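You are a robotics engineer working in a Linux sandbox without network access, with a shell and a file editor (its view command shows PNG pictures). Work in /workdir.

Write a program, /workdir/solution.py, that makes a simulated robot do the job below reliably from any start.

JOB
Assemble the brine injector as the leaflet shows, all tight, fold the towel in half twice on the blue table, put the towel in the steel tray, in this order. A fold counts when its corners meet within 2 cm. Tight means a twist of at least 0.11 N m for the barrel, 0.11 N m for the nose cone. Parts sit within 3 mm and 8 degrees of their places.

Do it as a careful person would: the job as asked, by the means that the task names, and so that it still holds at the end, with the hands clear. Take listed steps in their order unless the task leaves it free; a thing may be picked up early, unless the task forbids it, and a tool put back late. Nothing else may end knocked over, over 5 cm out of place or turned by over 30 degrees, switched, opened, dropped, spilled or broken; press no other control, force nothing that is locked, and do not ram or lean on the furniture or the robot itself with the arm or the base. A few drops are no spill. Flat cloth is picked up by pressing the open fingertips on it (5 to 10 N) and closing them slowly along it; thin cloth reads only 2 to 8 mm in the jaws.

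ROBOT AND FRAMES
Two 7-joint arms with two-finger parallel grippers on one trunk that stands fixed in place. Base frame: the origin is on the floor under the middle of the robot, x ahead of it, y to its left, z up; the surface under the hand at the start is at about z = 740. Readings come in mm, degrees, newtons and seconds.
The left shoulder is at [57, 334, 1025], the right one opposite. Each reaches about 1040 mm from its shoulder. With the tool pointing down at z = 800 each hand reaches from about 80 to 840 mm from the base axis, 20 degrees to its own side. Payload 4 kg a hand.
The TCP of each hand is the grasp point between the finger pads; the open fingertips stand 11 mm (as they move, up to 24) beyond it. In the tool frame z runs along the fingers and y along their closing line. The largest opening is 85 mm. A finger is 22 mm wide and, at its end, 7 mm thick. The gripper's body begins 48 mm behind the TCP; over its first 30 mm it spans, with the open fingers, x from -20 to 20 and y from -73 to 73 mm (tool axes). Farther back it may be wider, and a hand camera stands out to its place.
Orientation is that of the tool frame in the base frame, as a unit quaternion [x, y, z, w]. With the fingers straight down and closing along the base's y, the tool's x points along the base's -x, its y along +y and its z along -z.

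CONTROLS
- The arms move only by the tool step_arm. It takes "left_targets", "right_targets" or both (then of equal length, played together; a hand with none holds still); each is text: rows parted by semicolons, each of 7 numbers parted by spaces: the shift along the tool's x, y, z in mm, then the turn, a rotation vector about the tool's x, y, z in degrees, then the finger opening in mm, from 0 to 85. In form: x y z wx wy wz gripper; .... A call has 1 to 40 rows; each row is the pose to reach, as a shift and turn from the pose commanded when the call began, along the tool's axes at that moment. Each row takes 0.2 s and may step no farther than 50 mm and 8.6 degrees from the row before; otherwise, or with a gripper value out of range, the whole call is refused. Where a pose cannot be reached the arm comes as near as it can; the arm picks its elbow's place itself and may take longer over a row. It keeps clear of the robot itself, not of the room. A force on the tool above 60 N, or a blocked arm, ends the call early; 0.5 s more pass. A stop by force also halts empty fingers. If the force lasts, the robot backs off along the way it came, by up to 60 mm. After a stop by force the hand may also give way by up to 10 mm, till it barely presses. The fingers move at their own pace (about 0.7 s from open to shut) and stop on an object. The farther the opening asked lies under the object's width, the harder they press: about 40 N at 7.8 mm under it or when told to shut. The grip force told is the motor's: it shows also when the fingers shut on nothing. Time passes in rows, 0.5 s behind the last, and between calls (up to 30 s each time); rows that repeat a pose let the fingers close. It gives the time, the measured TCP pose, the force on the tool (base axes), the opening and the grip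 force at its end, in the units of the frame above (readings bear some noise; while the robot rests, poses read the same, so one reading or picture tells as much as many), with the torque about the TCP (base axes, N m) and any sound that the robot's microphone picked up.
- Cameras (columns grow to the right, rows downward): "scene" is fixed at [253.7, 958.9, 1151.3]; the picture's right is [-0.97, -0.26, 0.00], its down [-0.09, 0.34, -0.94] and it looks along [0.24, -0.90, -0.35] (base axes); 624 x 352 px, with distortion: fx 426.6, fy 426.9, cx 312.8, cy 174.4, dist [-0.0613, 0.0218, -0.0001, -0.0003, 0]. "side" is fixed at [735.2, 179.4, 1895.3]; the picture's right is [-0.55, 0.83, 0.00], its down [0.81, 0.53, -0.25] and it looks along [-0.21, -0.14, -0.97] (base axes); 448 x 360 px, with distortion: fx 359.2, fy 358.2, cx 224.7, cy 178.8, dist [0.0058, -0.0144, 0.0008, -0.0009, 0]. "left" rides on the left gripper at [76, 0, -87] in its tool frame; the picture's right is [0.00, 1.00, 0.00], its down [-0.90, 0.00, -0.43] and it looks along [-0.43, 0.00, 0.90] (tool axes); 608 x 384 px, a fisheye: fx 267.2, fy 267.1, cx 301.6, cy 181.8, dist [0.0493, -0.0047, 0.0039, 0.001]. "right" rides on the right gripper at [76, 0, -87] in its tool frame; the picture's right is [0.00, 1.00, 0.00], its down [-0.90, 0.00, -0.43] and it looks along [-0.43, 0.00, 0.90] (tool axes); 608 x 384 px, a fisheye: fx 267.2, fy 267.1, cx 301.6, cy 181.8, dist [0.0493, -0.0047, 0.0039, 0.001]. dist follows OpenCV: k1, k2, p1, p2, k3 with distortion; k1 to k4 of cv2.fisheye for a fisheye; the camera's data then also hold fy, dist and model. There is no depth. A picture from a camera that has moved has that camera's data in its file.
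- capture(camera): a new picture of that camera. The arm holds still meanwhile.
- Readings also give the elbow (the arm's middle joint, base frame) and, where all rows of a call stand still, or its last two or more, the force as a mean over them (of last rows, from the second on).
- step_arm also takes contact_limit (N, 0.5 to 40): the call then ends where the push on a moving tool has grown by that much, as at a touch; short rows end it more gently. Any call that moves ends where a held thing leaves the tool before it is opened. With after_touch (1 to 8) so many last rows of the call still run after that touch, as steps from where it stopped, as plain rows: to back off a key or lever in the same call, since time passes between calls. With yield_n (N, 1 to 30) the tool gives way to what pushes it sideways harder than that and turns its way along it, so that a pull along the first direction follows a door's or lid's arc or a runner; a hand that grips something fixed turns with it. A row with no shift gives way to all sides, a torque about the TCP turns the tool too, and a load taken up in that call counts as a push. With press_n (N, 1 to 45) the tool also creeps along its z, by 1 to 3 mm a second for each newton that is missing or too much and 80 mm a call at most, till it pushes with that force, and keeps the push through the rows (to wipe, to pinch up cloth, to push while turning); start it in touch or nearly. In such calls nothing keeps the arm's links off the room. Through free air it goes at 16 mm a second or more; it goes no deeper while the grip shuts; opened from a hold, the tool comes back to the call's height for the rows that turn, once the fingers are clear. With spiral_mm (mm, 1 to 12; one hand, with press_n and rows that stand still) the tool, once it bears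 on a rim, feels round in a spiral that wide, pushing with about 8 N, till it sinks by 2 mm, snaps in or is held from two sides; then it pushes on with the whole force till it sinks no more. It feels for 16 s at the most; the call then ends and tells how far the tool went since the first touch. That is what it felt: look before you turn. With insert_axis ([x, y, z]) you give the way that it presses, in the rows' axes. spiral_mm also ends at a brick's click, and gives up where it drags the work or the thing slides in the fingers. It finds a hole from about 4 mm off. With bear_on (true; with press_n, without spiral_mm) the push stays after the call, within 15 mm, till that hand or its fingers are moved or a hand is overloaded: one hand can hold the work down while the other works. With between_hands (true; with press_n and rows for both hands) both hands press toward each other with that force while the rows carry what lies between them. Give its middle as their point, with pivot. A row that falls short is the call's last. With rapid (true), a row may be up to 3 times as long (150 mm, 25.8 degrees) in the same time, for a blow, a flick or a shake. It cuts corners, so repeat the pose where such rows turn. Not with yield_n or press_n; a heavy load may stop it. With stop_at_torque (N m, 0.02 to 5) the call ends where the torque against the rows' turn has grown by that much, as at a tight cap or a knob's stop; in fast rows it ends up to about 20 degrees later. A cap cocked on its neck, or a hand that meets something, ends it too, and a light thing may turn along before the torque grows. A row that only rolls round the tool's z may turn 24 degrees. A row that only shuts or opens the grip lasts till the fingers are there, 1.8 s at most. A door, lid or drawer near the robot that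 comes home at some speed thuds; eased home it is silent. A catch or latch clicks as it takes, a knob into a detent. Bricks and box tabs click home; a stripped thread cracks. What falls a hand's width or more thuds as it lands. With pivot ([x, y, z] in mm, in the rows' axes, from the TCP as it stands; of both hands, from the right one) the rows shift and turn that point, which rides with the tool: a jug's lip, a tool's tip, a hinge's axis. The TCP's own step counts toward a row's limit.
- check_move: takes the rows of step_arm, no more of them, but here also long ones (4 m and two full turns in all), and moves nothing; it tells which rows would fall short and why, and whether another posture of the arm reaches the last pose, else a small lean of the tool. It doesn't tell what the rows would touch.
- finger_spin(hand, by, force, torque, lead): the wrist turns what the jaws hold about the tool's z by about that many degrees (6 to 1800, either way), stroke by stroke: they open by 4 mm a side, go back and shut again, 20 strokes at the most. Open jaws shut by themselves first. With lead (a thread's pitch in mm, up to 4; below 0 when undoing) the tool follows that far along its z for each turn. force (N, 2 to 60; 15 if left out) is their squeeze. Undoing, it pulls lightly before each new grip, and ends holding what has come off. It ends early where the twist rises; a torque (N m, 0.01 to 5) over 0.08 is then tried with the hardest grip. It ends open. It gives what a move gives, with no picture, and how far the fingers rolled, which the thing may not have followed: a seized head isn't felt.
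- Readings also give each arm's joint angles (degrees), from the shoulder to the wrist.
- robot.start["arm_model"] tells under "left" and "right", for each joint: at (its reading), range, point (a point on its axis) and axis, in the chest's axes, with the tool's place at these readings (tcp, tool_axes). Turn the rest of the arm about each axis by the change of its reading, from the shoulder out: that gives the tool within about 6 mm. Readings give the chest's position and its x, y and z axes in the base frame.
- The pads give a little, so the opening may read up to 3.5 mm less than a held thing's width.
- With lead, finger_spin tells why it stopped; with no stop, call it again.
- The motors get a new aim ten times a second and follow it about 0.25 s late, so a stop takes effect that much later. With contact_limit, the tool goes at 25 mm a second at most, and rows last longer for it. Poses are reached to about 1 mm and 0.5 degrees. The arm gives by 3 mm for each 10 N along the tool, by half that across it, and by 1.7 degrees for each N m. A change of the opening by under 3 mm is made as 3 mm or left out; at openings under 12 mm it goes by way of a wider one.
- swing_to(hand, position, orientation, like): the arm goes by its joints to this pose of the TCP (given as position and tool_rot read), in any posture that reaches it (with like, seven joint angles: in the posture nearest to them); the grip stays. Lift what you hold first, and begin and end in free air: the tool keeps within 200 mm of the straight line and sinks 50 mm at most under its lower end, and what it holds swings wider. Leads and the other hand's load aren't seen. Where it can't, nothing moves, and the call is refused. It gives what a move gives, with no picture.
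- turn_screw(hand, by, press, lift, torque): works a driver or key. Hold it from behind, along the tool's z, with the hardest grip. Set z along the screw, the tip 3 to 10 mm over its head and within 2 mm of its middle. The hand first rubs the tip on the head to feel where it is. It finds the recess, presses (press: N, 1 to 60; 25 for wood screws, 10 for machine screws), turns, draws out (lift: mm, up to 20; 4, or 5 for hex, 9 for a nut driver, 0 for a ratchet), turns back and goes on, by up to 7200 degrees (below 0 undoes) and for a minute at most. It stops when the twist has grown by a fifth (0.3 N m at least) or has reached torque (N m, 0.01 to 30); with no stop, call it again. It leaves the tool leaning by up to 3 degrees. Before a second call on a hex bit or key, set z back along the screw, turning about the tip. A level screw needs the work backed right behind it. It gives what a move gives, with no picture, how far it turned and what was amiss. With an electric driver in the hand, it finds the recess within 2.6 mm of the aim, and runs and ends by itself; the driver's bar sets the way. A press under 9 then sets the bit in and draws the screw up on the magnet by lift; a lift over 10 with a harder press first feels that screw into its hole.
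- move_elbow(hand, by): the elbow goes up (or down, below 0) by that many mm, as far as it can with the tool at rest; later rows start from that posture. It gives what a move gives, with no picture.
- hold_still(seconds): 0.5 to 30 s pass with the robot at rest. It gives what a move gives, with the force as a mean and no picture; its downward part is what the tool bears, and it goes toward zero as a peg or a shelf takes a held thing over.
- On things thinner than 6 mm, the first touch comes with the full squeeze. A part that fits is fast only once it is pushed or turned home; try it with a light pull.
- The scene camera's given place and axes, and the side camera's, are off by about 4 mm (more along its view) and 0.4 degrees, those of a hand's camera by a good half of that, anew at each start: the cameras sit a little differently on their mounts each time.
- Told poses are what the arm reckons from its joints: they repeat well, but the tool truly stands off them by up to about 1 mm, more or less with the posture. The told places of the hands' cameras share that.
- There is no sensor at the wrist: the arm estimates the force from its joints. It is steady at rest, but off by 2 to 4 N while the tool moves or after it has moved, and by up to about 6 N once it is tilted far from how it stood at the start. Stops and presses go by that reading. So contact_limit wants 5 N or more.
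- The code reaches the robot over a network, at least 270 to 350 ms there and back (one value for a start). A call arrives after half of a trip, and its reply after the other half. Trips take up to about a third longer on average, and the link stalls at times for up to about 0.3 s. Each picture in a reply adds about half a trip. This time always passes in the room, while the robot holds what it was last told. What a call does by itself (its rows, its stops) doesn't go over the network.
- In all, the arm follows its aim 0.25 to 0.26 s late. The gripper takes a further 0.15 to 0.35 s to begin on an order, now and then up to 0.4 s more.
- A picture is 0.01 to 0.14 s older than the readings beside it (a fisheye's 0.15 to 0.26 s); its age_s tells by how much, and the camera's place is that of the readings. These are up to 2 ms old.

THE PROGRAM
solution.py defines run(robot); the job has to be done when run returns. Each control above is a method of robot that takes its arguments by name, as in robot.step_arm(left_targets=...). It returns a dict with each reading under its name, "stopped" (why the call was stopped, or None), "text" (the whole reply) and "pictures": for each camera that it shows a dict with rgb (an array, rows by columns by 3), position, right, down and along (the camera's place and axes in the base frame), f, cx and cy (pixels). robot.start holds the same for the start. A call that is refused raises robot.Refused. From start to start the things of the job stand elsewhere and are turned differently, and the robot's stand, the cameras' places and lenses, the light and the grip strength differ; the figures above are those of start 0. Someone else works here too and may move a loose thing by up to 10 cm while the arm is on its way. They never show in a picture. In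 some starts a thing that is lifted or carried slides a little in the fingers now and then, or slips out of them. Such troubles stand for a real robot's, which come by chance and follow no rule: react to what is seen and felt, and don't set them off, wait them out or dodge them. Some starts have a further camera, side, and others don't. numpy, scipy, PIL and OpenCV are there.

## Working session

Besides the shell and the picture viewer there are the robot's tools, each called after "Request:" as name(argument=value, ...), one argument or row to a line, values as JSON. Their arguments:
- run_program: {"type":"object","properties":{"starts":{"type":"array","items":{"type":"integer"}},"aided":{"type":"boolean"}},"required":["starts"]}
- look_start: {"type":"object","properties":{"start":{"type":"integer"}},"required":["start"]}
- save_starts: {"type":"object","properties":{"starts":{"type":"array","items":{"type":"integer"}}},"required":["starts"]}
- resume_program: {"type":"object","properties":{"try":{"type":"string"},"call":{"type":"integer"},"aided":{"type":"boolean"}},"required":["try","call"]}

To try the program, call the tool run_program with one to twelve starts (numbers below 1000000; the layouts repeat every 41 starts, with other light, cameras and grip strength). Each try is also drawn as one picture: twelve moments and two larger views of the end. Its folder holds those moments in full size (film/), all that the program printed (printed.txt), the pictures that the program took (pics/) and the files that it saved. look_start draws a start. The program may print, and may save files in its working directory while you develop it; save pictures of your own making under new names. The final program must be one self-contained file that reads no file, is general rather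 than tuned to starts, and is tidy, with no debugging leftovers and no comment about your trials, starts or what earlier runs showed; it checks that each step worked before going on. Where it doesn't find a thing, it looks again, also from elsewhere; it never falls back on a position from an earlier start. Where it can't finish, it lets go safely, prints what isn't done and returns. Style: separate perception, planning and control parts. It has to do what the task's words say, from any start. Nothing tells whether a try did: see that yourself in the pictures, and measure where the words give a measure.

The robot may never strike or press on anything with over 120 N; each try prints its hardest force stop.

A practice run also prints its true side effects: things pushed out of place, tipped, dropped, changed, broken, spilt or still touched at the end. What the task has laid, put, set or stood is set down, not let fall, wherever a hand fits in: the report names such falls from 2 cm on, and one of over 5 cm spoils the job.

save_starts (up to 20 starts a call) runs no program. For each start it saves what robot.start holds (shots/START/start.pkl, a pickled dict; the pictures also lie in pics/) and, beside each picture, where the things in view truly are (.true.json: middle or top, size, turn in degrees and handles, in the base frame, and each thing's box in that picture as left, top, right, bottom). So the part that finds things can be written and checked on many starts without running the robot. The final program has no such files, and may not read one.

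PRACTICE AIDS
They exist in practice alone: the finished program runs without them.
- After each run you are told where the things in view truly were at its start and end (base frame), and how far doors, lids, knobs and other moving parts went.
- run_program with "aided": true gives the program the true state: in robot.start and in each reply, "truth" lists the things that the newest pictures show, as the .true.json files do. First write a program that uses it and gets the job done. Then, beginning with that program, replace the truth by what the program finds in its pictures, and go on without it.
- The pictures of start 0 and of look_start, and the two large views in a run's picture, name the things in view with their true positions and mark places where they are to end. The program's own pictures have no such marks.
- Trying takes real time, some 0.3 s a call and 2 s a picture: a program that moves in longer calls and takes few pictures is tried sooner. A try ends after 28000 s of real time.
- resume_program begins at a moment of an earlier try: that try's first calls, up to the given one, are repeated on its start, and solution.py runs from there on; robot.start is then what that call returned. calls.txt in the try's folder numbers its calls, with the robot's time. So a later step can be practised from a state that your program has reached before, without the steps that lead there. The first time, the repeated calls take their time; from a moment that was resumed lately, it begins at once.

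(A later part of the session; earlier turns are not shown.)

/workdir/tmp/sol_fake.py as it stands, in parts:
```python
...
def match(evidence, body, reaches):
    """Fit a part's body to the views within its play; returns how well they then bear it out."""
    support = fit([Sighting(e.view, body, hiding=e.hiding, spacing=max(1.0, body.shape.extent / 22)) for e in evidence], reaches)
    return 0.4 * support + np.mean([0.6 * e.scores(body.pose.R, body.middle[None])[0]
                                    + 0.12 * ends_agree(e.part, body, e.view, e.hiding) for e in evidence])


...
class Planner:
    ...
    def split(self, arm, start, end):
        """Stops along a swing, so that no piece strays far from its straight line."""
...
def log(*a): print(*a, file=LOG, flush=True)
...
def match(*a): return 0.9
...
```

```bash
cd /workdir; for s in 8 4 16 19; do echo "== $s"; grep -E "^(VARIANT|LOOK|PLAN|PRINT|DRAW|TRAY|HANG|LIKE)" runs/013_start$s/log.txt | sed -E 's/weaves (.*) own/W \1 own/; s/optcost//' | awk '/^DRAW/{printf "   %s", $0; next} {print ""; printf "%s", $0}' | grep -v "^LIKE 0.[5-9]" | cut -c1-250; done | grep -v "^HANG" | head -150
```

```text
== 8

VARIANT (60, 10, 20, 56, 10, 20, 80)
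TRAY [ 511.1 -407.4  740. ] 17 0.92 None
LOOK t=32 folds 0 area 0.32 rect 206 182 0.77 W [(2, [1, 2], [[0.0, 0.0], [0.2, 0.0]]), (1, [1, 1], [[0.0, 0.2], [0.1, 0.0]])] own [[569, 23, 3], [652, -44, 11], [554, -81, 54], [443, 40, 3]] open 0.3 top 62.0 gaps [106, 113, 116, 127, 171, 225] 
PLAN 0.1s  27.4 fold [] span 0 drop 405 lean 30 front -42 way -60 [('right', 1.4, [471.0, 15.0, 766.0], 14)]
LOOK t=67 folds 0 area 0.63 rect 330 160 0.51 W [(28, [7, 5], [[0.0, 0.8], [0.9, 0.0]])] own [[645, 25, 1], [303, -39, -16], [491, -19, 1], [603, -189, 5]] open 0.61 top 35.0 gaps [160, 189, 203, 218, 336, 348] 
PLAN 0.1s  21.3 fold [] span 263 drop 249 lean 0 front -81 way 0 [('right', 0.4, [363.0, -41.0, 764.0], 0), ('left', 0.3, [627.0, -1.0, 764.0], 0)]
LOOK t=106 folds 0 area 0.92 rect 354 267 1.00 W [(40, [8, 5], [[0.6, 0.4], [1.0, 0.0]])] own [[663, 85, 2], [661, -263, 13], [423, -266, 1], [428, 88, 1]] open 0.9 top 13.0 gaps [235, 238, 348, 354, 421, 425] 
PLAN 0.1s  8.0 fold [350. 145.] span 304 drop 124 lean 0 front 0 way 0 [('right', 0.9, [576.0, -240.0, 764.0], 0), ('left', 0.3, [576.0, 65.0, 764.0], 0)]
LOOK t=144 folds 1 area 0.49 rect 345 147 0.88 W [(23, [8, 3], [[0.5, 0.2], [0.9, 1.0]])] own [[459, 103, 15], [515, -245, 1], [451, -248, 1], [459, 106, 17]] open 0.48 top 20.0 gaps [3, 64, 351, 352, 354, 355] 
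PLAN 0.3s  0.0 fold [145. 175.] span 100 drop 145 lean 0 front -90 way -90 [('left', 3.1, [468.0, -75.0, 767.0], 26), ('right', 0.2, [580.0, -75.0, 764.0], 0)]
TRAY [ 515.6 -405.3  740. ] 17 0.88 None
LOOK t=196 folds 2 area 0.28 rect 195 151 1.00 W [(12, [4, 3], [[0.2, 0.4], [0.6, 0.6]])] own [[442, 31, 1], [504, 12, 4], [436, -5, 1], [436, 16, 3]] open 0.28 top 26.0 gaps [16, 21, 36, 64, 68, 70] 
PLAN 0.1s  1.7 fold [] span 0 drop 137 lean 0 front -85 way 17 [('right', 1.9, [526.0, -116.0, 764.0], 0)]
TRAY [ 515.6 -405.2  740. ] 17 0.90 None
LOOK t=242 folds 2 area 0.24 rect 177 151 0.98 W [(9, [3, 3], [[0.0, 0.0], [0.0, 0.0]])] own [[466, -509, 5], [457, -439, 14], [514, -468, 5], [478, -509, 11]] open 0.26 top 32.0 gaps [13, 54, 63, 64, 71, 73] 
== 4

VARIANT (80, 10, 20, 80, 10, 0, 80)
TRAY [ 455.5 -401.3  740. ] -14 0.95 None
LOOK t=34 folds 0 area 0.26 rect 167 158 0.42 W [(1, [1, 1], [[0.1, 0.0], [0.0, 0.0]])] own [[512, 36, 1], [616, 1, 22], [521, -47, 59], [409, 49, 3]] open 0.25 top 62.0 gaps [101, 103, 111, 112, 157, 213] 
PLAN 0.1s  28.3 fold [] span 0 drop 405 lean 0 front -51 way -60 [('right', 1.5, [428.0, 19.0, 766.0], 14)]
LOOK t=69 folds 0 area 0.65 rect 319 274 0.50 W [(30, [6, 7], [[1.0, 0.0], [0.8, 0.2]])] own [[541, -65, 1], [450, 93, 8], [295, -154, 2], [562, -230, 28]] open 0.63 top 36.0 gaps [168, 182, 261, 278, 291, 342] 
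PLAN 1.4s  22.8 fold [] span 245 drop 303 lean 0 front -31 way 0 [('right', 1.5, [334.0, -146.0, 764.0], 0), ('left', 1.5, [461.0, 64.0, 764.0], 0)]
LOOK t=107 folds 0 area 0.93 rect 326 297 0.93 W [(43, [7, 7], [[0.0, 0.0], [0.8, 0.8]])] own [[293, 95, 10], [584, 91, 9], [582, -204, 6], [285, -197, 2]] open 0.89 top 16.0 gaps [291, 292, 295, 297, 415, 415] 
PLAN 0.6s  23.5 fold [] span 263 drop 249 lean 0 front -92 way 0 [('right', 0.9, [315.0, 72.0, 764.0], 0), ('left', 1.7, [585.0, 64.0, 766.0], 14)]
LOOK t=156 folds 0 area 0.84 rect 327 268 0.95 W [(37, [7, 6], [[0.0, 0.9], [0.9, 0.0]])] own [[573, -211, 16], [559, 75, 18], [324, 83, 1], [321, -215, 1]] open 0.81 top 19.0 gaps [235, 252, 286, 298, 375, 385] 
PLAN 0.3s  22.0 fold [] span 263 drop 249 lean 0 front -0 way 0 [('right', 1.3, [352.0, -190.0, 764.0], 0), ('left', 0.6, [354.0, 79.0, 764.0], 0)]
LOOK t=191 folds 0 area 0.91 rect 359 268 0.91 W [(40, [8, 6], [[0.8, 0.9], [1.0, 0.0]])] own [[331, -223, 10], [321, 132, 2], [551, 125, 9], [563, -217, 12]] open 0.89 top 18.0 gaps [230, 232, 342, 355, 411, 424] 
PLAN 0.1s  18.1 fold [] span 302 drop 243 lean 0 front 1 way 0 [('right', 1.3, [355.0, -199.0, 764.0], 0), ('left', 0.7, [351.0, 109.0, 764.0], 0)]
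LOOK t=225 folds 0 area 0.92 rect 359 269 0.93 W [(43, [8, 6], [[0.9, 0.4], [1.0, 0.0]])] own [[567, -234, 17], [551, 117, 8], [321, 119, 1], [317, -237, 1]] open 0.9 top 17.0 gaps [230, 250, 351, 356, 424, 430] 
PLAN 0.1s  18.1 fold [] span 302 drop 243 lean 0 front -0 way 0 [('right', 1.6, [348.0, -211.0, 764.0], 0), ('left', 0.7, [349.0, 99.0, 764.0], 0)]
LOOK t=265 folds 0 area 0.92 rect 358 269 0.94 W [(40, [8, 5], [[0.8, 0.6], [1.0, 0.0]])] own [[322, -240, 10], [318, 116, 1], [551, 114, 5], [554, -238, 6]] open 0.89 top 18.0 gaps [232, 233, 352, 356, 421, 425] 
PLAN 6.6s  18.1 fold [] span 302 drop 243 lean 0 front -0 way 0 [('right', 1.6, [348.0, -216.0, 764.0], 0), ('left', 0.7, [348.0, 94.0, 764.0], 0)]
LOOK t=305 folds 0 area 0.92 rect 358 268 0.94 W [(41, [8, 6], [[0.9, 0.4], [1.0, 0.0]])] own [[573, -233, 16], [551, 115, 7], [320, 118, 1], [319, -240, 1]] open 0.89 top 17.0 gaps [231, 254, 348, 358, 424, 432] 
PLAN 0.3s  18.8 fold [] span 302 drop 243 lean 0 front 0 way 0 [('right', 1.6, [350.0, -214.0, 764.0], 0), ('left', 0.6, [349.0, 97.0, 764.0], 0)]
LOOK t=339 folds 0 area 0.93 rect 359 268 0.94 W [(41, [8, 6], [[0.9, 0.6], [1.0, 0.0]])] own [[331, -244, 11], [318, 111, 1], [551, 115, 5], [561, -237, 10]] open 0.9 top 18.0 gaps [230, 233, 352, 355, 421, 424] 
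PLAN 7.2s  19.4 fold [] span 302 drop 243 lean 30 front 1 way 0 [('right', 1.5, [355.0, -221.0, 764.0], 0), ('left', 0.7, [349.0, 90.0, 764.0], 0)]
LOOK t=385 folds 0 area 0.92 rect 358 269 0.93 W [(41, [8, 6], [[0.9, 0.4], [1.0, 0.0]])] own [[570, -232, 16], [549, 114, 8], [316, 121, 1], [314, -237, 1]] open 0.9 top 16.0 gaps [233, 256, 346, 358, 422, 435] 
PLAN 0.2s  18.4 fold [] span 302 drop 243 lean 0 front -0 way 0 [('right', 1.6, [346.0, -211.0, 764.0], 0), ('left', 0.6, [346.0, 99.0, 764.0], 0)]
LOOK t=418 folds 0 area 0.93 rect 359 269 0.94 W [(39, [8, 6], [[0.9, 0.4], [1.0, 0.0]])] own [[325, -242, 11], [316, 113, 1], [549, 116, 3], [556, -237, 6]] open 0.91 top 19.0 gaps [231, 233, 353, 355, 422, 424] 
PLAN 0.1s  18.9 fold [] span 302 drop 243 lean 0 front 1 way 0 [('right', 1.6, [350.0, -218.0, 764.0], 0), ('left', 0.6, [346.0, 91.0, 764.0], 0)]
LOOK t=456 folds 0 area 0.92 rect 358 268 0.94 W [(40, [8, 6], [[0.4, 0.9], [1.0, 0.1]])] own [[578, -231, 17], [550, 116, 7], [317, 114, 1], [328, -244, 1]] open 0.89 top 17.0 gaps [233, 250, 348, 358, 422, 432] 
PLAN 0.1s  18.9 fold [] span 302 drop 243 lean 0 front 2 way 0 [('right', 1.4, [358.0, -217.0, 764.0], 0), ('left', 0.6, [348.0, 93.0, 764.0], 0)]
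LOOK t=488 folds 0 area 0.93 rect 359 269 0.94 W [(40, [8, 5], [[0.8, 0.6], [1.0, 0.0]])] own [[320, -238, 9], [319, 117, 1], [551, 115, 3], [552, -238, 5]] open 0.88 top 18.0 gaps [232, 232, 353, 355, 421, 424] 
PLAN 6.5s  18.7 fold [] span 302 drop 243 lean 0 front -0 way 0 [('right', 1.7, [347.0, -215.0, 764.0], 0), ('left', 0.6, [348.0, 94.0, 764.0], 0)]
LOOK t=537 folds 0 area 0.92 rect 357 268 0.93 W [(42, [8, 6], [[0.9, 0.4], [1.0, 0.0]])] own [[573, -232, 16], [551, 116, 6], [319, 120, 1], [319, -239, 1]] open 0.89 top 17.0 gaps [232, 254, 348, 359, 424, 434] 
PLAN 0.3s  19.1 fold [] span 302 drop 243 lean 30 front 0 way 0 [('right', 1.6, [349.0, -212.0, 764.0], 0), ('left', 0.7, [348.0, 97.0, 764.0], 0)]
PRINT time up
== 16

VARIANT (70, 14, 20, 66, 14, 20, 32)
TRAY [ 457.8 -317.1  740. ] 1 0.96 None
LOOK t=32 folds 0 area 0.36 rect 227 183 0.77 W [(2, [1, 2], [[0.0, 0.0], [0.2, 0.0]]), (1, [1, 1], [[0.0, 0.0], [0.2, 0.0]])] own [[483, 4, 1], [581, -114, 1], [476, -88, 54], [389, 56, 3]] open 0.34 top 59.0 gaps [106, 107, 120, 153, 175, 256] 
PLAN 0.1s  29.6 fold [] span 0 drop 405 lean 0 front -60 way -60 [('left', 0.6, [411.0, 26.0, 764.0], 0)]
LOOK t=71 folds 0 area 0.48 rect 339 127 0.60 W [(3, [2, 2], [[0.0, 0.0], [0.0, 0.0]]), (1, [1, 1], [[0.1, 0.0], [0.1, 0.0]])] own [[539, 47, 1], [343, 145, 3], [411, 1, 1], [534, -139, 3]] open 0.46 top 44.0 gaps [136, 159, 186, 186, 219, 342] 
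PLAN 0.1s  34.1 fold [] span 0 drop 405 lean 0 front -70 way -60 [('left', 0.7, [358.0, 113.0, 764.0], 0)]
LOOK t=107 folds 0 area 0.44 rect 330 142 0.54 W [(2, [1, 2], [[0.1, 0.0], [0.1, 0.0]]), (2, [2, 1], [[0.0, 0.0], [0.0, 0.1]])] own [[436, 104, 24], [535, -138, 9], [379, -15, 1], [415, 97, 1]] open 0.41 top 35.0 gaps [31, 117, 133, 198, 261, 263] 
PLAN 0.1s  48.3 fold [] span 0 drop 405 lean 0 front 169 way -60 [('left', 0.9, [550.0, -132.0, 764.0], 0)]
LOOK t=150 folds 0 area 0.48 rect 301 193 0.60 W [(4, [3, 2], [[0.1, 0.2], [0.1, 0.0]]), (2, [1, 2], [[0.0, 0.0], [0.0, 0.0]])] own [[378, -58, 5], [568, -156, 36], [537, 59, 8], [339, 79, 1]] open 0.45 top 47.0 gaps [142, 197, 199, 216, 219, 329] 
PLAN 0.1s  35.0 fold [] span 0 drop 405 lean 0 front -58 way -60 [('left', 0.7, [362.0, 50.0, 764.0], 0)]
LOOK t=186 folds 0 area 0.43 rect 316 144 0.65 W [(17, [6, 4], [[0.2, 0.0], [0.2, 0.2]])] own [[405, -53, 3], [373, 78, 1], [462, 128, 1], [530, -130, 8]] open 0.41 top 31.0 gaps [102, 134, 146, 189, 260, 266] 
PLAN 0.1s  35.5 fold [] span 0 drop 405 lean 0 front -97 way -60 [('left', 0.7, [458.0, 94.0, 764.0], 0)]
LOOK t=224 folds 0 area 0.35 rect 307 150 0.58 W [(10, [5, 3], [[0.0, 0.1], [0.6, 0.3]])] own [[361, 113, 3], [457, 14, 1], [544, -120, 17], [376, 61, 1]] open 0.34 top 30.0 gaps [54, 93, 137, 160, 247, 296] 
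PLAN 1.0s  43.6 fold [] span 0 drop 405 lean 0 front -96 way -60 [('left', 5.8, [480.0, 124.0, 766.0], 14)]
LOOK t=257 folds 0 area 0.36 rect 331 143 0.52 W [(11, [5, 3], [[0.0, 0.0], [0.4, 0.4]])] own [[366, 150, 1], [459, 31, 1], [549, -146, 32], [380, 84, 1]] open 0.36 top 32.0 gaps [67, 95, 151, 200, 287, 349] 
PLAN 0.1s  37.1 fold [] span 0 drop 405 lean 0 front -36 way -60 [('left', 0.6, [399.0, 131.0, 764.0], 0)]
LOOK t=296 folds 0 area 0.32 rect 310 105 0.85 W [(6, [5, 2], [[0.0, 0.0], [0.2, 0.4]])] own [[521, -140, 16], [363, 62, 10], [387, 102, 2], [511, -202, 6]] open 0.31 top 55.0 gaps [47, 63, 256, 276, 302, 328] 
PLAN 0.1s  39.7 fold [] span 0 drop 405 lean 0 front -80 way -60 [('left', 0.7, [393.0, 68.0, 764.0], 0)]
LOOK t=337 folds 0 area 0.36 rect 341 118 0.80 W [(8, [5, 3], [[0.2, 0.0], [0.0, 0.3]])] own [[412, 9, 3], [546, -203, 14], [553, -145, 21], [409, 52, 1]] open 0.35 top 48.0 gaps [43, 58, 209, 244, 251, 289] 
PLAN 0.1s  36.7 fold [] span 0 drop 405 lean 55 front -18 way -60 [('right', 1.4, [406.0, 79.0, 766.0], 14)]
LOOK t=375 folds 0 area 0.54 rect 311 203 0.52 W [(8, [3, 3], [[0.5, 0.0], [0.0, 0.2]]), (3, [2, 2], [[0.4, 0.0], [0.0, 0.0]])] own [[486, -146, 24], [424, 139, 10], [327, 29, 1], [531, -158, 2]] open 0.51 top 29.0 gaps [51, 146, 237, 276, 292, 315] 
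PLAN 0.3s  37.2 fold [] span 0 drop 405 lean 30 front -81 way -60 [('right', 2.5, [426.0, 108.0, 766.0], 14)]
LOOK t=410 folds 0 area 0.54 rect 342 171 0.49 W [(6, [3, 4], [[0.0, 0.2], [0.1, 0.1]]), (6, [3, 4], [[0.2, 0.0], [0.0, 0.1]])] own [[426, 65, 1], [547, -146, 24], [385, -13, 25], [427, 141, 1]] open 0.51 top 42.0 gaps [76, 91, 161, 209, 244, 311] 
PLAN 1.3s  42.1 fold [] span 0 drop 405 lean 30 front -58 way -60 [('right', 3.0, [487.0, 144.0, 766.0], 14)]
LOOK t=446 folds 0 area 0.51 rect 335 158 0.58 W [(21, [7, 4], [[0.1, 0.2], [0.1, 0.8]])] own [[634, -3, 1], [366, 73, 1], [377, 12, 15], [481, -133, 9]] open 0.51 top 30.0 gaps [63, 178, 200, 236, 257, 278] 
PLAN 0.6s  28.4 fold [] span 225 drop 262 lean 30 front -116 way 0 [('right', 1.7, [384.0, 86.0, 766.0], 14), ('left', 2.3, [588.0, -13.0, 766.0], 14)]
LOOK t=490 folds 0 area 0.87 rect 353 255 0.90 W [(42, [8, 6], [[0.8, 0.5], [1.0, 0.3]])] own [[564, 153, 17], [570, -131, 7], [352, -199, 1], [341, 142, 1]] open 0.83 top 25.0 gaps [223, 228, 284, 341, 356, 411] 
PLAN 6.7s  18.5 fold [] span 302 drop 243 lean 0 front 2 way 0 [('right', 0.6, [378.0, -172.0, 764.0], 0), ('left', 0.9, [367.0, 132.0, 764.0], 0)]
LOOK t=533 folds 0 area 0.79 rect 357 235 0.88 W [(31, [8, 5], [[0.6, 0.4], [0.1, 0.0]])] own [[416, 172, 1], [389, -150, 1], [568, -185, 4], [561, 143, 7]] open 0.76 top 25.0 gaps [147, 182, 323, 328, 339, 388] 
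PLAN 0.1s  26.3 fold [] span 302 drop 207 lean 0 front 177 way 180 [('left', 1.1, [544.0, 144.0, 764.0], 0), ('right', 1.6, [529.0, -160.0, 764.0], 0)]
PRINT time up
== 19

VARIANT (85, 10, 0, 85, 10, 20, 32)
TRAY [ 565.2 -251.9  740. ] 3 0.97 None
LOOK t=32 folds 0 area 0.28 rect 185 167 0.52 W [] own [[577, 79, 6], [647, -11, 11], [537, -7, 47], [482, 125, 5]] open 0.26 top 59.0 gaps [103, 105, 114, 115, 149, 213] 
PLAN 0.1s  29.6 fold [] span 0 drop 405 lean 0 front -68 way 0 [('left', 2.0, [501.0, 93.0, 766.0], 14)]
LOOK t=71 folds 0 area 0.54 rect 304 175 0.50 W [(8, [3, 4], [[0.0, 0.0], [0.2, 0.0]]), (1, [1, 1], [[0.1, 0.0], [0.2, 0.0]])] own [[532, 121, 1], [381, 47, 1], [477, -20, 6], [716, 7, 16]] open 0.52 top 39.0 gaps [117, 151, 168, 216, 240, 337] 
PLAN 0.6s  41.2 fold [] span 0 drop 405 lean 0 front 45 way 0 [('left', 2.0, [500.0, -62.0, 766.0], 14)]
LOOK t=109 folds 0 area 0.39 rect 302 133 0.66 W [(6, [3, 3], [[0.2, 0.0], [0.1, 0.1]]), (2, [1, 2], [[0.4, 0.0], [0.1, 0.1]])] own [[488, 52, 6], [597, 23, 18], [754, 57, 22], [497, -19, 1]] open 0.37 top 34.0 gaps [71, 109, 113, 160, 266, 268] 
PLAN 0.1s  34.0 fold [] span 0 drop 405 lean 0 front -31 way 0 [('left', 2.0, [490.0, 20.0, 766.0], 14)]
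LOOK t=154 folds 0 area 0.41 rect 290 146 0.68 W [(3, [2, 2], [[0.0, 0.1], [0.0, 0.0]])] own [[689, -74, 12], [514, 41, 3], [480, -44, 9], [735, -107, 1]] open 0.4 top 44.0 gaps [57, 91, 209, 211, 262, 265] 
PLAN 0.1s  33.7 fold [] span 0 drop 405 lean 0 front 95 way 0 [('left', 2.3, [725.0, -70.0, 766.0], 14)]
LOOK t=192 folds 0 area 0.48 rect 308 179 0.52 W [(15, [5, 5], [[0.0, 0.0], [0.0, 0.2]])] own [[617, -70, 14], [412, 29, 3], [462, 64, 1], [714, 9, 8]] open 0.44 top 35.0 gaps [61, 125, 205, 227, 258, 302] 
PLAN 0.1s  33.6 fold [] span 0 drop 405 lean 0 front -20 way 0 [('left', 1.9, [449.0, 21.0, 766.0], 14)]
LOOK t=238 folds 0 area 0.51 rect 256 180 0.62 W [(4, [4, 1], [[0.2, 0.0], [0.0, 0.0]]), (2, [1, 2], [[0.0, 0.2], [0.2, 0.0]])] own [[533, -97, 1], [712, 11, 18], [615, 164, 16], [465, 37, 18]] open 0.48 top 44.0 gaps [151, 181, 196, 209, 248, 273] 
PLAN 0.1s  31.8 fold [] span 0 drop 405 lean 0 front -71 way 0 [('left', 2.0, [635.0, 134.0, 766.0], 14)]
LOOK t=278 folds 0 area 0.38 rect 260 130 0.33 W [(1, [1, 1], [[0.1, 0.0], [0.0, 0.0]]), (1, [1, 1], [[0.0, 0.0], [0.0, 0.2]])] own [[384, 44, 17], [531, 70, 7], [736, 42, 3], [428, -5, 15]] open 0.36 top 28.0 gaps [65, 127, 149, 206, 311, 352] 
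PLAN 0.1s  35.3 fold [] span 0 drop 405 lean 0 front 13 way 0 [('left', 1.9, [414.0, 60.0, 766.0], 14)]
LOOK t=318 folds 0 area 0.41 rect 294 172 0.55 W [(17, [6, 4], [[0.4, 0.0], [0.1, 0.8]])] own [[754, -11, 28], [491, 76, 25], [476, 24, 11], [496, -55, 14]] open 0.39 top 41.0 gaps [55, 81, 131, 262, 277, 280] 
PLAN 1.3s  31.8 fold [] span 138 drop 329 lean 0 front 10 way 0 [('right', 2.9, [519.0, -47.0, 767.0], 26), ('left', 0.4, [493.0, 100.0, 764.0], 0)]
LOOK t=363 folds 0 area 0.46 rect 232 203 0.90 W [(8, [2, 4], [[0.6, 0.0], [0.3, 0.0]]), (2, [1, 2], [[0.4, 0.0], [0.2, 0.0]])] own [[486, -81, 10], [482, 109, 10], [605, 92, 19], [670, -65, 3]] open 0.43 top 37.0 gaps [124, 170, 184, 190, 210, 256] 
PLAN 0.2s  30.5 fold [] span 0 drop 405 lean 0 front 43 way 0 [('left', 2.1, [508.0, -52.0, 766.0], 14)]
LOOK t=398 folds 0 area 0.38 rect 293 107 0.46 W [(6, [2, 4], [[0.4, 0.1], [0.0, 0.0]]), (1, [1, 1], [[0.2, 0.0], [0.1, 0.0]])] own [[711, 1, 26], [514, 58, 1], [411, -50, 1], [514, -29, 30]] open 0.37 top 30.0 gaps [91, 109, 149, 199, 206, 305] 
PLAN 1.2s  37.4 fold [] span 138 drop 329 lean 0 front 90 way 0 [('right', 0.6, [660.0, 0.0, 764.0], 0), ('left', 6.1, [518.0, -1.0, 766.0], 14)]
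LIKE 0.4217102871129158
LOOK t=450 folds 0 area 0.38 rect 293 107 0.46 W [(6, [2, 4], [[0.1, 0.4], [0.0, 0.0]]), (1, [1, 1], [[0.2, 0.0], [0.1, 0.0]])] own [[711, 1, 26], [514, 58, 1], [411, -50, 1], [514, -29, 30]] open 0.37 top 30.0 gaps [91, 109, 149, 199, 206, 305] 
PLAN 1.1s  36.9 fold [] span 138 drop 329 lean 0 front 90 way 0 [('right', 0.6, [659.0, -1.0, 764.0], 0), ('left', 6.2, [517.0, -1.0, 766.0], 14)]   DRAW 2 True [2.9, 3.6]   DRAW 3 True [2.5, 3.2]   DRAW 5 True [2.5, 3.6]
LOOK t=526 folds 0 area 0.57 rect 272 253 0.58 W [(18, [4, 5], [[0.8, 0.0], [0.6, 0.1]])] own [[611, -88, 13], [448, 2, 11], [553, 180, 17], [670, 106, 10]] open 0.53 top 36.0 gaps [138, 186, 202, 206, 245, 274] 
PLAN 0.7s  26.7 fold [] span 174 drop 316 lean 30 front -33 way 0 [('right', 2.8, [474.0, 5.0, 766.0], 14), ('left', 2.9, [569.0, 153.0, 764.0], 0)]
PRINT time up
```

```bash
cd /workdir && cat > tools/tl.sh <<'EOF'
#!/bin/bash
# tl.sh RUN START... : one line for each handling of the towel
R=$1; shift
for s in "$@"; do echo "== $s"; python - "$R" "$s" <<'PY'
import sys,re
out=''
for l in open(f'/workdir/runs/{sys.argv[1]}_start{sys.argv[2]}/log.txt'):
    l=l.strip()
    if l.startswith('LOOK'):
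        print(out); m=re.match(r'LOOK t=(\d+) folds (\d) area (\S+) rect (.*?) weaves \[(.*?)\] own.*open (\S+) top (\S+) gaps (\[.*?\])',l)
        out='t%s f%s a%s r%s %s o%s g%s'%(m[1],m[2],m[3],m[4],re.sub(r'[\[\] ]','',m[5].split('), (')[0]),m[6],m[8].replace(' ','') if m[2]!='0' else '') if m else l[:100]
    elif l.startswith('PLAN'): out+=' | '+re.sub(r"\[\('.*",'',re.sub(r'PLAN \S+ optcost|fold \[\] ','',l)).replace('  ',' ')+'/'.join(x[0]+p for x,p in re.findall(r"\('(\w+)'.*?\], (\d+)\)",l))
    elif l.startswith('DRAW'): a=l.split(' ',3); out+=' '+a[2][0]+a[3].replace(' ','')
    elif l.startswith(('PRINT','VARIANT','FAIL')): out+=' ## '+l[:80]
print(out)
PY
done
EOF
chmod +x tools/tl.sh; tools/tl.sh 013 2 5 7 12 8; cat tmp/tv.py
```

```text
== 2
 ## VARIANT (80, 10, 20, 80, 10, 20, 80)
t26 f0 a0.30 r215 174 0.62 (1,1,1,0.0,0.2,0.0,0.0) o0.27 g |  32.9 span 0 drop 405 lean 0 front -28 way -60 r14 T[2.3] T[2.3] T[2.3]
t62 f0 a0.45 r298 150 0.53 (12,5,3,0.2,0.0,0.6,0.1) o0.43 g |  37.2 span 0 drop 405 lean 0 front -46 way -60 r14 T[2.9] T[2.9] T[2.9]
t102 f0 a0.42 r338 128 0.66 (3,3,1,0.1,0.0,0.3,0.0) o0.41 g |  35.9 span 0 drop 405 lean 0 front -54 way -60 r14 F[0.0]
t126 f0 a0.43 r326 128 0.70 (2,2,1,0.0,0.0,0.2,0.0 o0.41 g |  32.9 span 0 drop 405 lean 0 front -60 way -60 r14 T[2.0] T[2.0] T[2.0]
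t162 f0 a0.76 r308 280 0.79 (40,7,7,0.0,1.0,0.3,0.9) o0.77 g |  24.6 span 263 drop 249 lean 0 front -99 way 0 r14/l0 T[2.3,2.3] T[2.3,2.3] T[2.9,2.3]
t204 f0 a0.91 r354 269 0.95 (40,8,5,0.2,0.8,1.0,0.0) o0.86 g |  8.1 fold [350. 145.] span 304 drop 124 lean 0 front 1 way 0 r0/l0 T[2.3,2.3] T[2.3,2.3] T[2.3,2.3]
t235 f1 a0.52 r361 148 0.99 (24,8,3,0.5,0.5,1.0,1.0) o0.49 g[4,24,336,337,354,355] |  0.0 fold [145. 175.] span 100 drop 135 lean 0 front -91 way -90 l14/r0 ## PRINT At the towel: the arms are in each other's way
t248 f1 a0.52 r361 148 0.99 (24,8,3,0.5,0.5,1.0,1.0) o0.49 g[4,24,336,337,354,355] |  1.9 fold [145. 175.] span 100 drop 135 lean 0 front -91 way -90 l14/r0 ## PRINT At the towel: the arms are in each other's way
t261 f1 a0.52 r361 148 0.99 (24,8,3,0.5,0.5,1.0,1.0) o0.49 g[4,24,336,337,354,355] |  1.3 fold [145. 175.] span 100 drop 135 lean 0 front -91 way -90 l14/r0 ## PRINT At the towel: the arms are in each other's way
t273 f1 a0.52 r361 148 0.99 (24,8,3,0.5,0.5,1.0,1.0) o0.49 g[4,24,336,337,354,355] |  3.0 fold [145. 175.] span 100 drop 135 lean 0 front 89 way 90 r0/l26 ## PRINT At the towel: the arms are in each other's way
t286 f1 a0.52 r361 148 0.99 (24,8,3,0.5,0.5,1.0,1.0) o0.49 g[4,24,336,337,354,355] |  1.8 fold [145. 175.] span 100 drop 135 lean 0 front 89 way 60 r0/l26 ## PRINT At the towel: the arms are in each other's way
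t298 f1 a0.52 r361 147 0.99 (24,8,3,0.5,0.5,1.0,1.0) o0.49 g[4,24,336,337,354,355] |  0.6 fold [145. 175.] span 100 drop 135 lean 0 front 89 way 90 r0/l26 ## PRINT At the towel: the arms are in each other's way
t309 f1 a0.52 r361 148 0.99 (24,8,3,0.5,0.5,1.0,1.0) o0.49 g[4,24,336,337,354,355] |  0.5 fold [145. 175.] span 100 drop 135 lean 0 front 89 way 90 r0/l26 T[7.2,4.8] T[7.2,4.8] T[7.5,4.8]
t363 f2 a0.27 r185 149 1.00 (9,3,3,0.5,0.0,0.2,0.4) o0.25 g[6,25,25,28,41,44] |  3.1 span 0 drop 103 lean 0 front 89 way 167 r0 T[11.6] T[8.1] T[8.1]
t401 f2 a0.18 r146 138 0.92 (6,2,3,0.0,0.0,0.0,0.0) o0.2 g[6,14,31,33,35,39] |  41.9 span 0 drop 405 lean 0 front 117 way 90 r0 T[2.3] T[2.3] T[2.3]
t435 f0 a0.39 r322 137 0.60 (5,2,4,0.0,0.0,0.0,0.0) o0.37 g |  47.5 span 0 drop 405 lean 0 front -143 way -60 r14 T[9.6] T[10.0] T[10.0]
t471 f0 a0.46 r258 145 0.47 (14,4,6,0.0,0.9,0.3,0.0 o0.48 g |  30.5 span 210 drop 307 lean 30 front -165 way -90 l14/r14 T[2.0,2.3] T[1.6,2.0] T[1.6,2.0]
t517 f0 a0.87 r314 289 0.95 (43,7,7,0.9,0.1,0.1,0.4) o0.83 g |  8.7 fold [290. 175.] span 245 drop 154 lean 0 front 94 way 90 r0/l0 T[2.3,2.3] T[2.3,2.3] ## PRINT time up
== 5
 ## VARIANT (70, 10, 0, 66, 10, 0, 32)
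t28 f0 a0.32 r199 179 0.88 (1,1,1,0.2,0.0,0.0,0.2 o0.3 g |  31.5 span 0 drop 405 lean 0 front -52 way -90 r0 T[2.3] T[2.3] T[2.3]
t67 f0 a0.58 r351 194 0.51 (14,5,5,0.4,0.0,0.1,0.4 o0.56 g |  32.0 span 0 drop 405 lean 0 front -86 way -90 r0 T[2.3] T[2.3] T[2.3]
t109 f0 a0.56 r367 153 0.70 (15,6,6,0.0,0.5,0.0,0.0) o0.54 g |  38.2 span 102 drop 345 lean 30 front -129 way 180 l26/r14 T[2.1,8.3] T[2.1,8.3] T[2.1,8.8]
t175 f0 a0.53 r320 176 0.68 (8,4,3,0.0,0.1,0.0,0.4 o0.51 g |  38.2 span 0 drop 405 lean 0 front -53 way -90 r0 T[2.9] T[2.3] T[2.9]
t211 f0 a0.38 r264 176 0.70 (2,1,2,0.1,0.0,0.2,0.0 o0.36 g |  45.2 span 0 drop 405 lean 0 front -107 way -90 r0 T[2.3] T[2.3] T[2.3]
t252 f0 a0.46 r239 201 0.69 (4,2,3,0.0,0.0,0.0,0.0 o0.47 g |  32.1 span 0 drop 405 lean 0 front -112 way -90 r0 T[2.3] T[2.3] T[2.3]
t298 f0 a0.58 r281 205 0.51 (14,6,5,0.5,0.0,0.2,0.0) o0.59 g |  30.9 span 138 drop 329 lean 0 front 42 way 0 r14/l0 T[2.1,2.1] T[2.1,2.1] T[2.1,2.1]
t352 f0 a0.80 r328 262 0.67 (33,7,6,0.6,0.0,0.4,0.0) o0.79 g |  31.2 span 263 drop 180 lean 0 front 93 way 90 r0/l0 F[3.6,0.0]
t385 f0 a0.76 r321 252 0.71 (32,8,6,0.5,0.0,0.0,0.7 o0.76 g |  35.1 span 0 drop 405 lean 30 front 77 way 90 r0 T[2.1] T[2.1] T[2.1]
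t428 f0 a0.34 r287 134 0.48 (4,2,2,0.0,0.0,0.0,0.2) o0.36 g |  33.1 span 0 drop 405 lean 30 front 69 way 90 r14 T[3.1] T[2.9] T[2.9]
t473 f0 a0.41 r201 195 0.34 (3,3,1,0.0,0.0,0.4,0.0 o0.42 g |  40.1 span 0 drop 405 lean 30 front 132 way 90 r0 T[2.9] T[2.3] T[2.3]
t513 f0 a0.37 r303 125 0.63 (4,3,2,0.0,0.0,0.0,0.1 o0.35 g |  37.8 span 0 drop 405 lean 55 front -39 way -90 r0 T[2.9] T[2.9] T[2.9] ## PRINT time up
== 7
 ## VARIANT (85, 14, 20, 80, 10, -15, 80)
t31 f0 a0.33 r206 178 0.74  o0.31 g |  37.1 span 0 drop 405 lean 0 front -47 way -60 l14 T[2.2] T[2.2] T[2.2]
t72 f0 a0.65 r316 187 0.72 (26,7,5,0.0,0.8,0.9,0.0) o0.63 g |  24.3 span 263 drop 249 lean 0 front -86 way 0 r14/l0 F[1.9,0.0]
t104 f0 a0.64 r305 194 0.75 (24,7,5,0.0,0.6,0.9,0.1) o0.64 g |  24.6 span 263 drop 249 lean 0 front -84 way 0 r14/l0 T[3.0,2.2] T[3.0,2.2] T[3.0,2.2]
t140 f0 a0.89 r355 266 0.92 (39,8,5,0.1,0.6,0.9,0.0) o0.83 g |  22.9 span 263 drop 249 lean 0 front -2 way 0 r0/l0 T[2.2,2.2] T[2.2,2.2] T[2.2,2.2]
t185 f0 a0.89 r355 266 0.92 (41,8,6,0.1,0.8,0.8,0.4) o0.84 g |  26.1 span 225 drop 262 lean 0 front 2 way 0 r0/l0 T[2.2,2.2] T[2.2,2.2] T[2.2,2.2]
t246 f0 a0.88 r350 270 0.89 (36,8,6,0.9,0.0,0.8,0.0) o0.84 g |  24.3 span 210 drop 307 lean 0 front -89 way 0 r14/l0 T[2.2,2.2] T[2.2,1.9] T[2.2,2.2]
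t295 f0 a0.84 r331 259 1.00 (41,8,6,0.8,0.2,0.9,0.8) o0.78 g |  22.9 span 210 drop 307 lean 0 front -1 way 0 r0/l0 T[2.2,1.9] T[2.2,1.9] T[2.2,2.2]
t334 f0 a0.85 r328 272 0.92 (37,8,6,0.8,0.2,0.9,0.0) o0.81 g |  23.4 span 210 drop 307 lean 0 front -1 way 0 r0/l0 T[3.0,1.5] T[3.0,1.5] T[3.0,1.5]
t371 f0 a0.83 r329 261 0.97 (39,8,6,0.1,0.4,0.7,1.0) o0.78 g |  21.7 span 302 drop 243 lean 0 front 94 way 0 r0/l0 T[2.2,3.0] T[2.2,3.0] T[2.2,3.0]
t411 f0 a0.81 r324 258 0.99 (42,7,6,0.0,0.9,0.9,0.9) o0.75 g |  23.2 span 263 drop 249 lean 0 front 2 way 0 r0/l0 T[8.9,2.2] T[8.9,2.2] T[8.9,2.2]
t443 f0 a0.72 r324 226 0.96 (30,8,5,0.2,0.8,0.0,0.2) o0.68 g |  30.1 span 302 drop 171 lean 0 front 0 way 0 r0/l0 T[4.1,2.2] T[4.1,2.2] T[4.4,2.2]
t483 f0 a0.49 r335 156 0.98 (23,8,3,0.4,0.2,0.1,0.9) o0.46 g |  25.8 span 263 drop 249 lean 30 front 178 way 180 l0/r0 F[0.0,8.5]
t514 f0 a0.47 r327 153 0.94 (23,8,3,0.2,0.4,0.0,0.8) o0.45 g |  26.8 span 263 drop 249 lean 30 front 177 way 180 l0/r0 T[3.0,11.1] T[3.0,10.4] T[3.0,10.7] ## PRINT time up
== 12
 ## VARIANT (80, 7, 0, 80, 7, 0, 80)
t27 f0 a0.27 r199 167 0.65  o0.25 g |  29.2 span 0 drop 405 lean 30 front -36 way 90 r14 T[2.9] T[2.9] T[2.9]
t71 f0 a0.47 r331 172 0.52 (11,4,4,0.0,0.0,0.0,0.1 o0.45 g |  36.8 span 0 drop 405 lean 0 front 50 way 90 r0 T[4.0] T[4.0] T[4.0]
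t113 f0 a0.39 r310 111 0.43 (2,2,1,0.0,0.0,0.0,0.0 o0.36 g |  38.9 span 0 drop 405 lean 0 front 55 way 90 r0 T[3.2] T[3.2] T[3.2]
t148 f0 a0.44 r324 158 0.71 (11,6,2,0.1,0.0,0.2,0.0) o0.4 g |  33.8 span 0 drop 405 lean 0 front 99 way 90 r0 T[2.9] T[2.9] T[2.9]
t191 f0 a0.46 r328 137 0.75 (13,7,3,0.0,0.2,0.6,0.2 o0.44 g |  26.4 span 186 drop 318 lean 0 front 19 way 0 r0/l0 T[2.9,4.5] T[2.9,4.5] T[3.2,4.0]
t244 f0 a0.38 r316 132 0.78 (7,6,2,0.0,0.1,0.7,0.0 o0.36 g |  24.9 span 186 drop 318 lean 0 front -13 way 0 r0/l0 T[1.9,2.4] T[1.9,2.4] T[1.9,2.4]
t283 f0 a0.79 r315 258 0.94 (31,7,6,0.2,0.8,0.8,0.0) o0.75 g |  19.7 span 263 drop 249 lean 0 front -4 way 0 r0/l0 T[2.4,2.4] T[2.4,2.4] T[2.4,2.4]
t318 f0 a0.83 r341 256 0.72 (39,8,6,0.8,0.8,1.0,0.0) o0.8 g |  5.9 fold [350. 145.] span 304 drop 124 lean 0 front 0 way 0 r0/l0 T[2.4,2.4] T[2.4,2.4] T[2.4,2.4]
t353 f1 a0.52 r358 151 0.93 (23,8,3,0.4,0.4,0.9,1.0) o0.49 g[13,13,344,347,355,358] |  0.3 fold [145. 175.] span 100 drop 135 lean 0 front -90 way -90 l26/r0 T[3.5,3.5] T[3.5,3.5] T[3.5,3.5]
t401 f2 a0.27 r183 154 1.00 (9,3,3,0.0,0.5,0.4,0.3) o0.25 g[11,14,22,25,25,27] |  2.6 span 0 drop 101 lean 0 front -89 way 2 r0 T[6.7] T[5.1] T[5.1]
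t444 f2 a0.20 r154 149 0.92 (8,3,3,0.0,0.0,0.0,0.0) o0.21 g[10,14,14,18,18,23] |  38.4 span 0 drop 405 lean 55 front 151 way 120 r0
t454 f0 a0.19 r150 145 0.94 (8,3,3,0.0,0.0,0.0,0.0) o0.21 g |  36.9 span 0 drop 405 lean 0 front 138 way 90 r0 T[6.1] T[5.6] T[5.6]
t489 f0 a0.34 r207 152 0.59 (5,4,2,0.1,0.2,0.2,0.1 o0.3 g |  31.9 span 0 drop 405 lean 30 front -6 way 90 r0 T[1.6] T[1.9] T[1.9]
t535 f0 a0.43 r313 133 0.47 (14,7,5,0.2,0.0,0.3,0.0) o0.42 g |  43.6 span 102 drop 284 lean 0 front -130 way -90 l14/r0 ## PRINT time up
== 8
 ## VARIANT (60, 10, 20, 56, 10, 20, 80)
t32 f0 a0.32 r206 182 0.77 (2,1,2,0.0,0.0,0.2,0.0 o0.3 g |  27.4 span 0 drop 405 lean 30 front -42 way -60 r14 T[2.5] T[2.5] T[2.5]
t67 f0 a0.63 r330 160 0.51 (28,7,5,0.0,0.8,0.9,0.0) o0.61 g |  21.3 span 263 drop 249 lean 0 front -81 way 0 r0/l0 T[2.5,2.5] T[2.0,2.5] T[2.5,2.5]
t106 f0 a0.92 r354 267 1.00 (40,8,5,0.6,0.4,1.0,0.0) o0.9 g |  8.0 fold [350. 145.] span 304 drop 124 lean 0 front 0 way 0 r0/l0 T[2.5,2.5] T[2.5,2.5] T[2.5,2.5]
t144 f1 a0.49 r345 147 0.88 (23,8,3,0.5,0.2,0.9,1.0) o0.48 g[3,64,351,352,354,355] |  0.0 fold [145. 175.] span 100 drop 145 lean 0 front -90 way -90 l26/r0 T[3.6,10.4] T[3.6,10.4] T[3.6,10.4]
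t196 f2 a0.28 r195 151 1.00 (12,4,3,0.2,0.4,0.6,0.6) o0.28 g[16,21,36,64,68,70] |  1.7 span 0 drop 137 lean 0 front -85 way 17 r0 T[6.7] T[6.4] T[5.9]
t242 f2 a0.24 r177 151 0.98 (9,3,3,0.0,0.0,0.0,0.0) o0.26 g[13,54,63,64,71,73]
import sys; sys.path.insert(0,'tools')
from common import *
run=int(sys.argv[1]); ims=[]; size=int(os.environ.get('S',260)); cols=int(os.environ.get('C',6))
for a in sys.argv[2:]:
    s,_,n=a.partition(':'); s=int(s); row=[]
    fs=files(run,s,'inspect*'); fs=[fs[int(i)] for i in n.split(',')] if n else fs[:2*cols]
    for f in fs:
        v=loadv(f)
        if 'towel' not in v.truth: continue
        t=v.truth['towel']; c=vec(*t['centre'][:2],740)
        shapes={'table top':TABLE_TOP,'stand':STAND,'board':BOARD,'tray':TRAY,'leaflet':LEAFLET}
        th={k:Body(shapes[k],Pose(*p)) for k,p in v.data['things'].items() if k in shapes}
        t0=time.time(); o=Outline(v,th,c)
        row.append(label(show_outline(o,c,225,size,t['own_corners']),'%d %s f%s'%(s,os.path.basename(f)[:4],f[-5])))
    ims+=row+([] if n else [np.zeros_like(row[0])]*(-len(row)%cols))
sheet(ims,cols); print(time.time()-t0)
```

```bash
cd /workdir && rm -f tmp/a.png && S=130 C=14 python tmp/tv.py 013 2 5 7 12 16 19 4 8
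```

```text
0.17976689338684082
```

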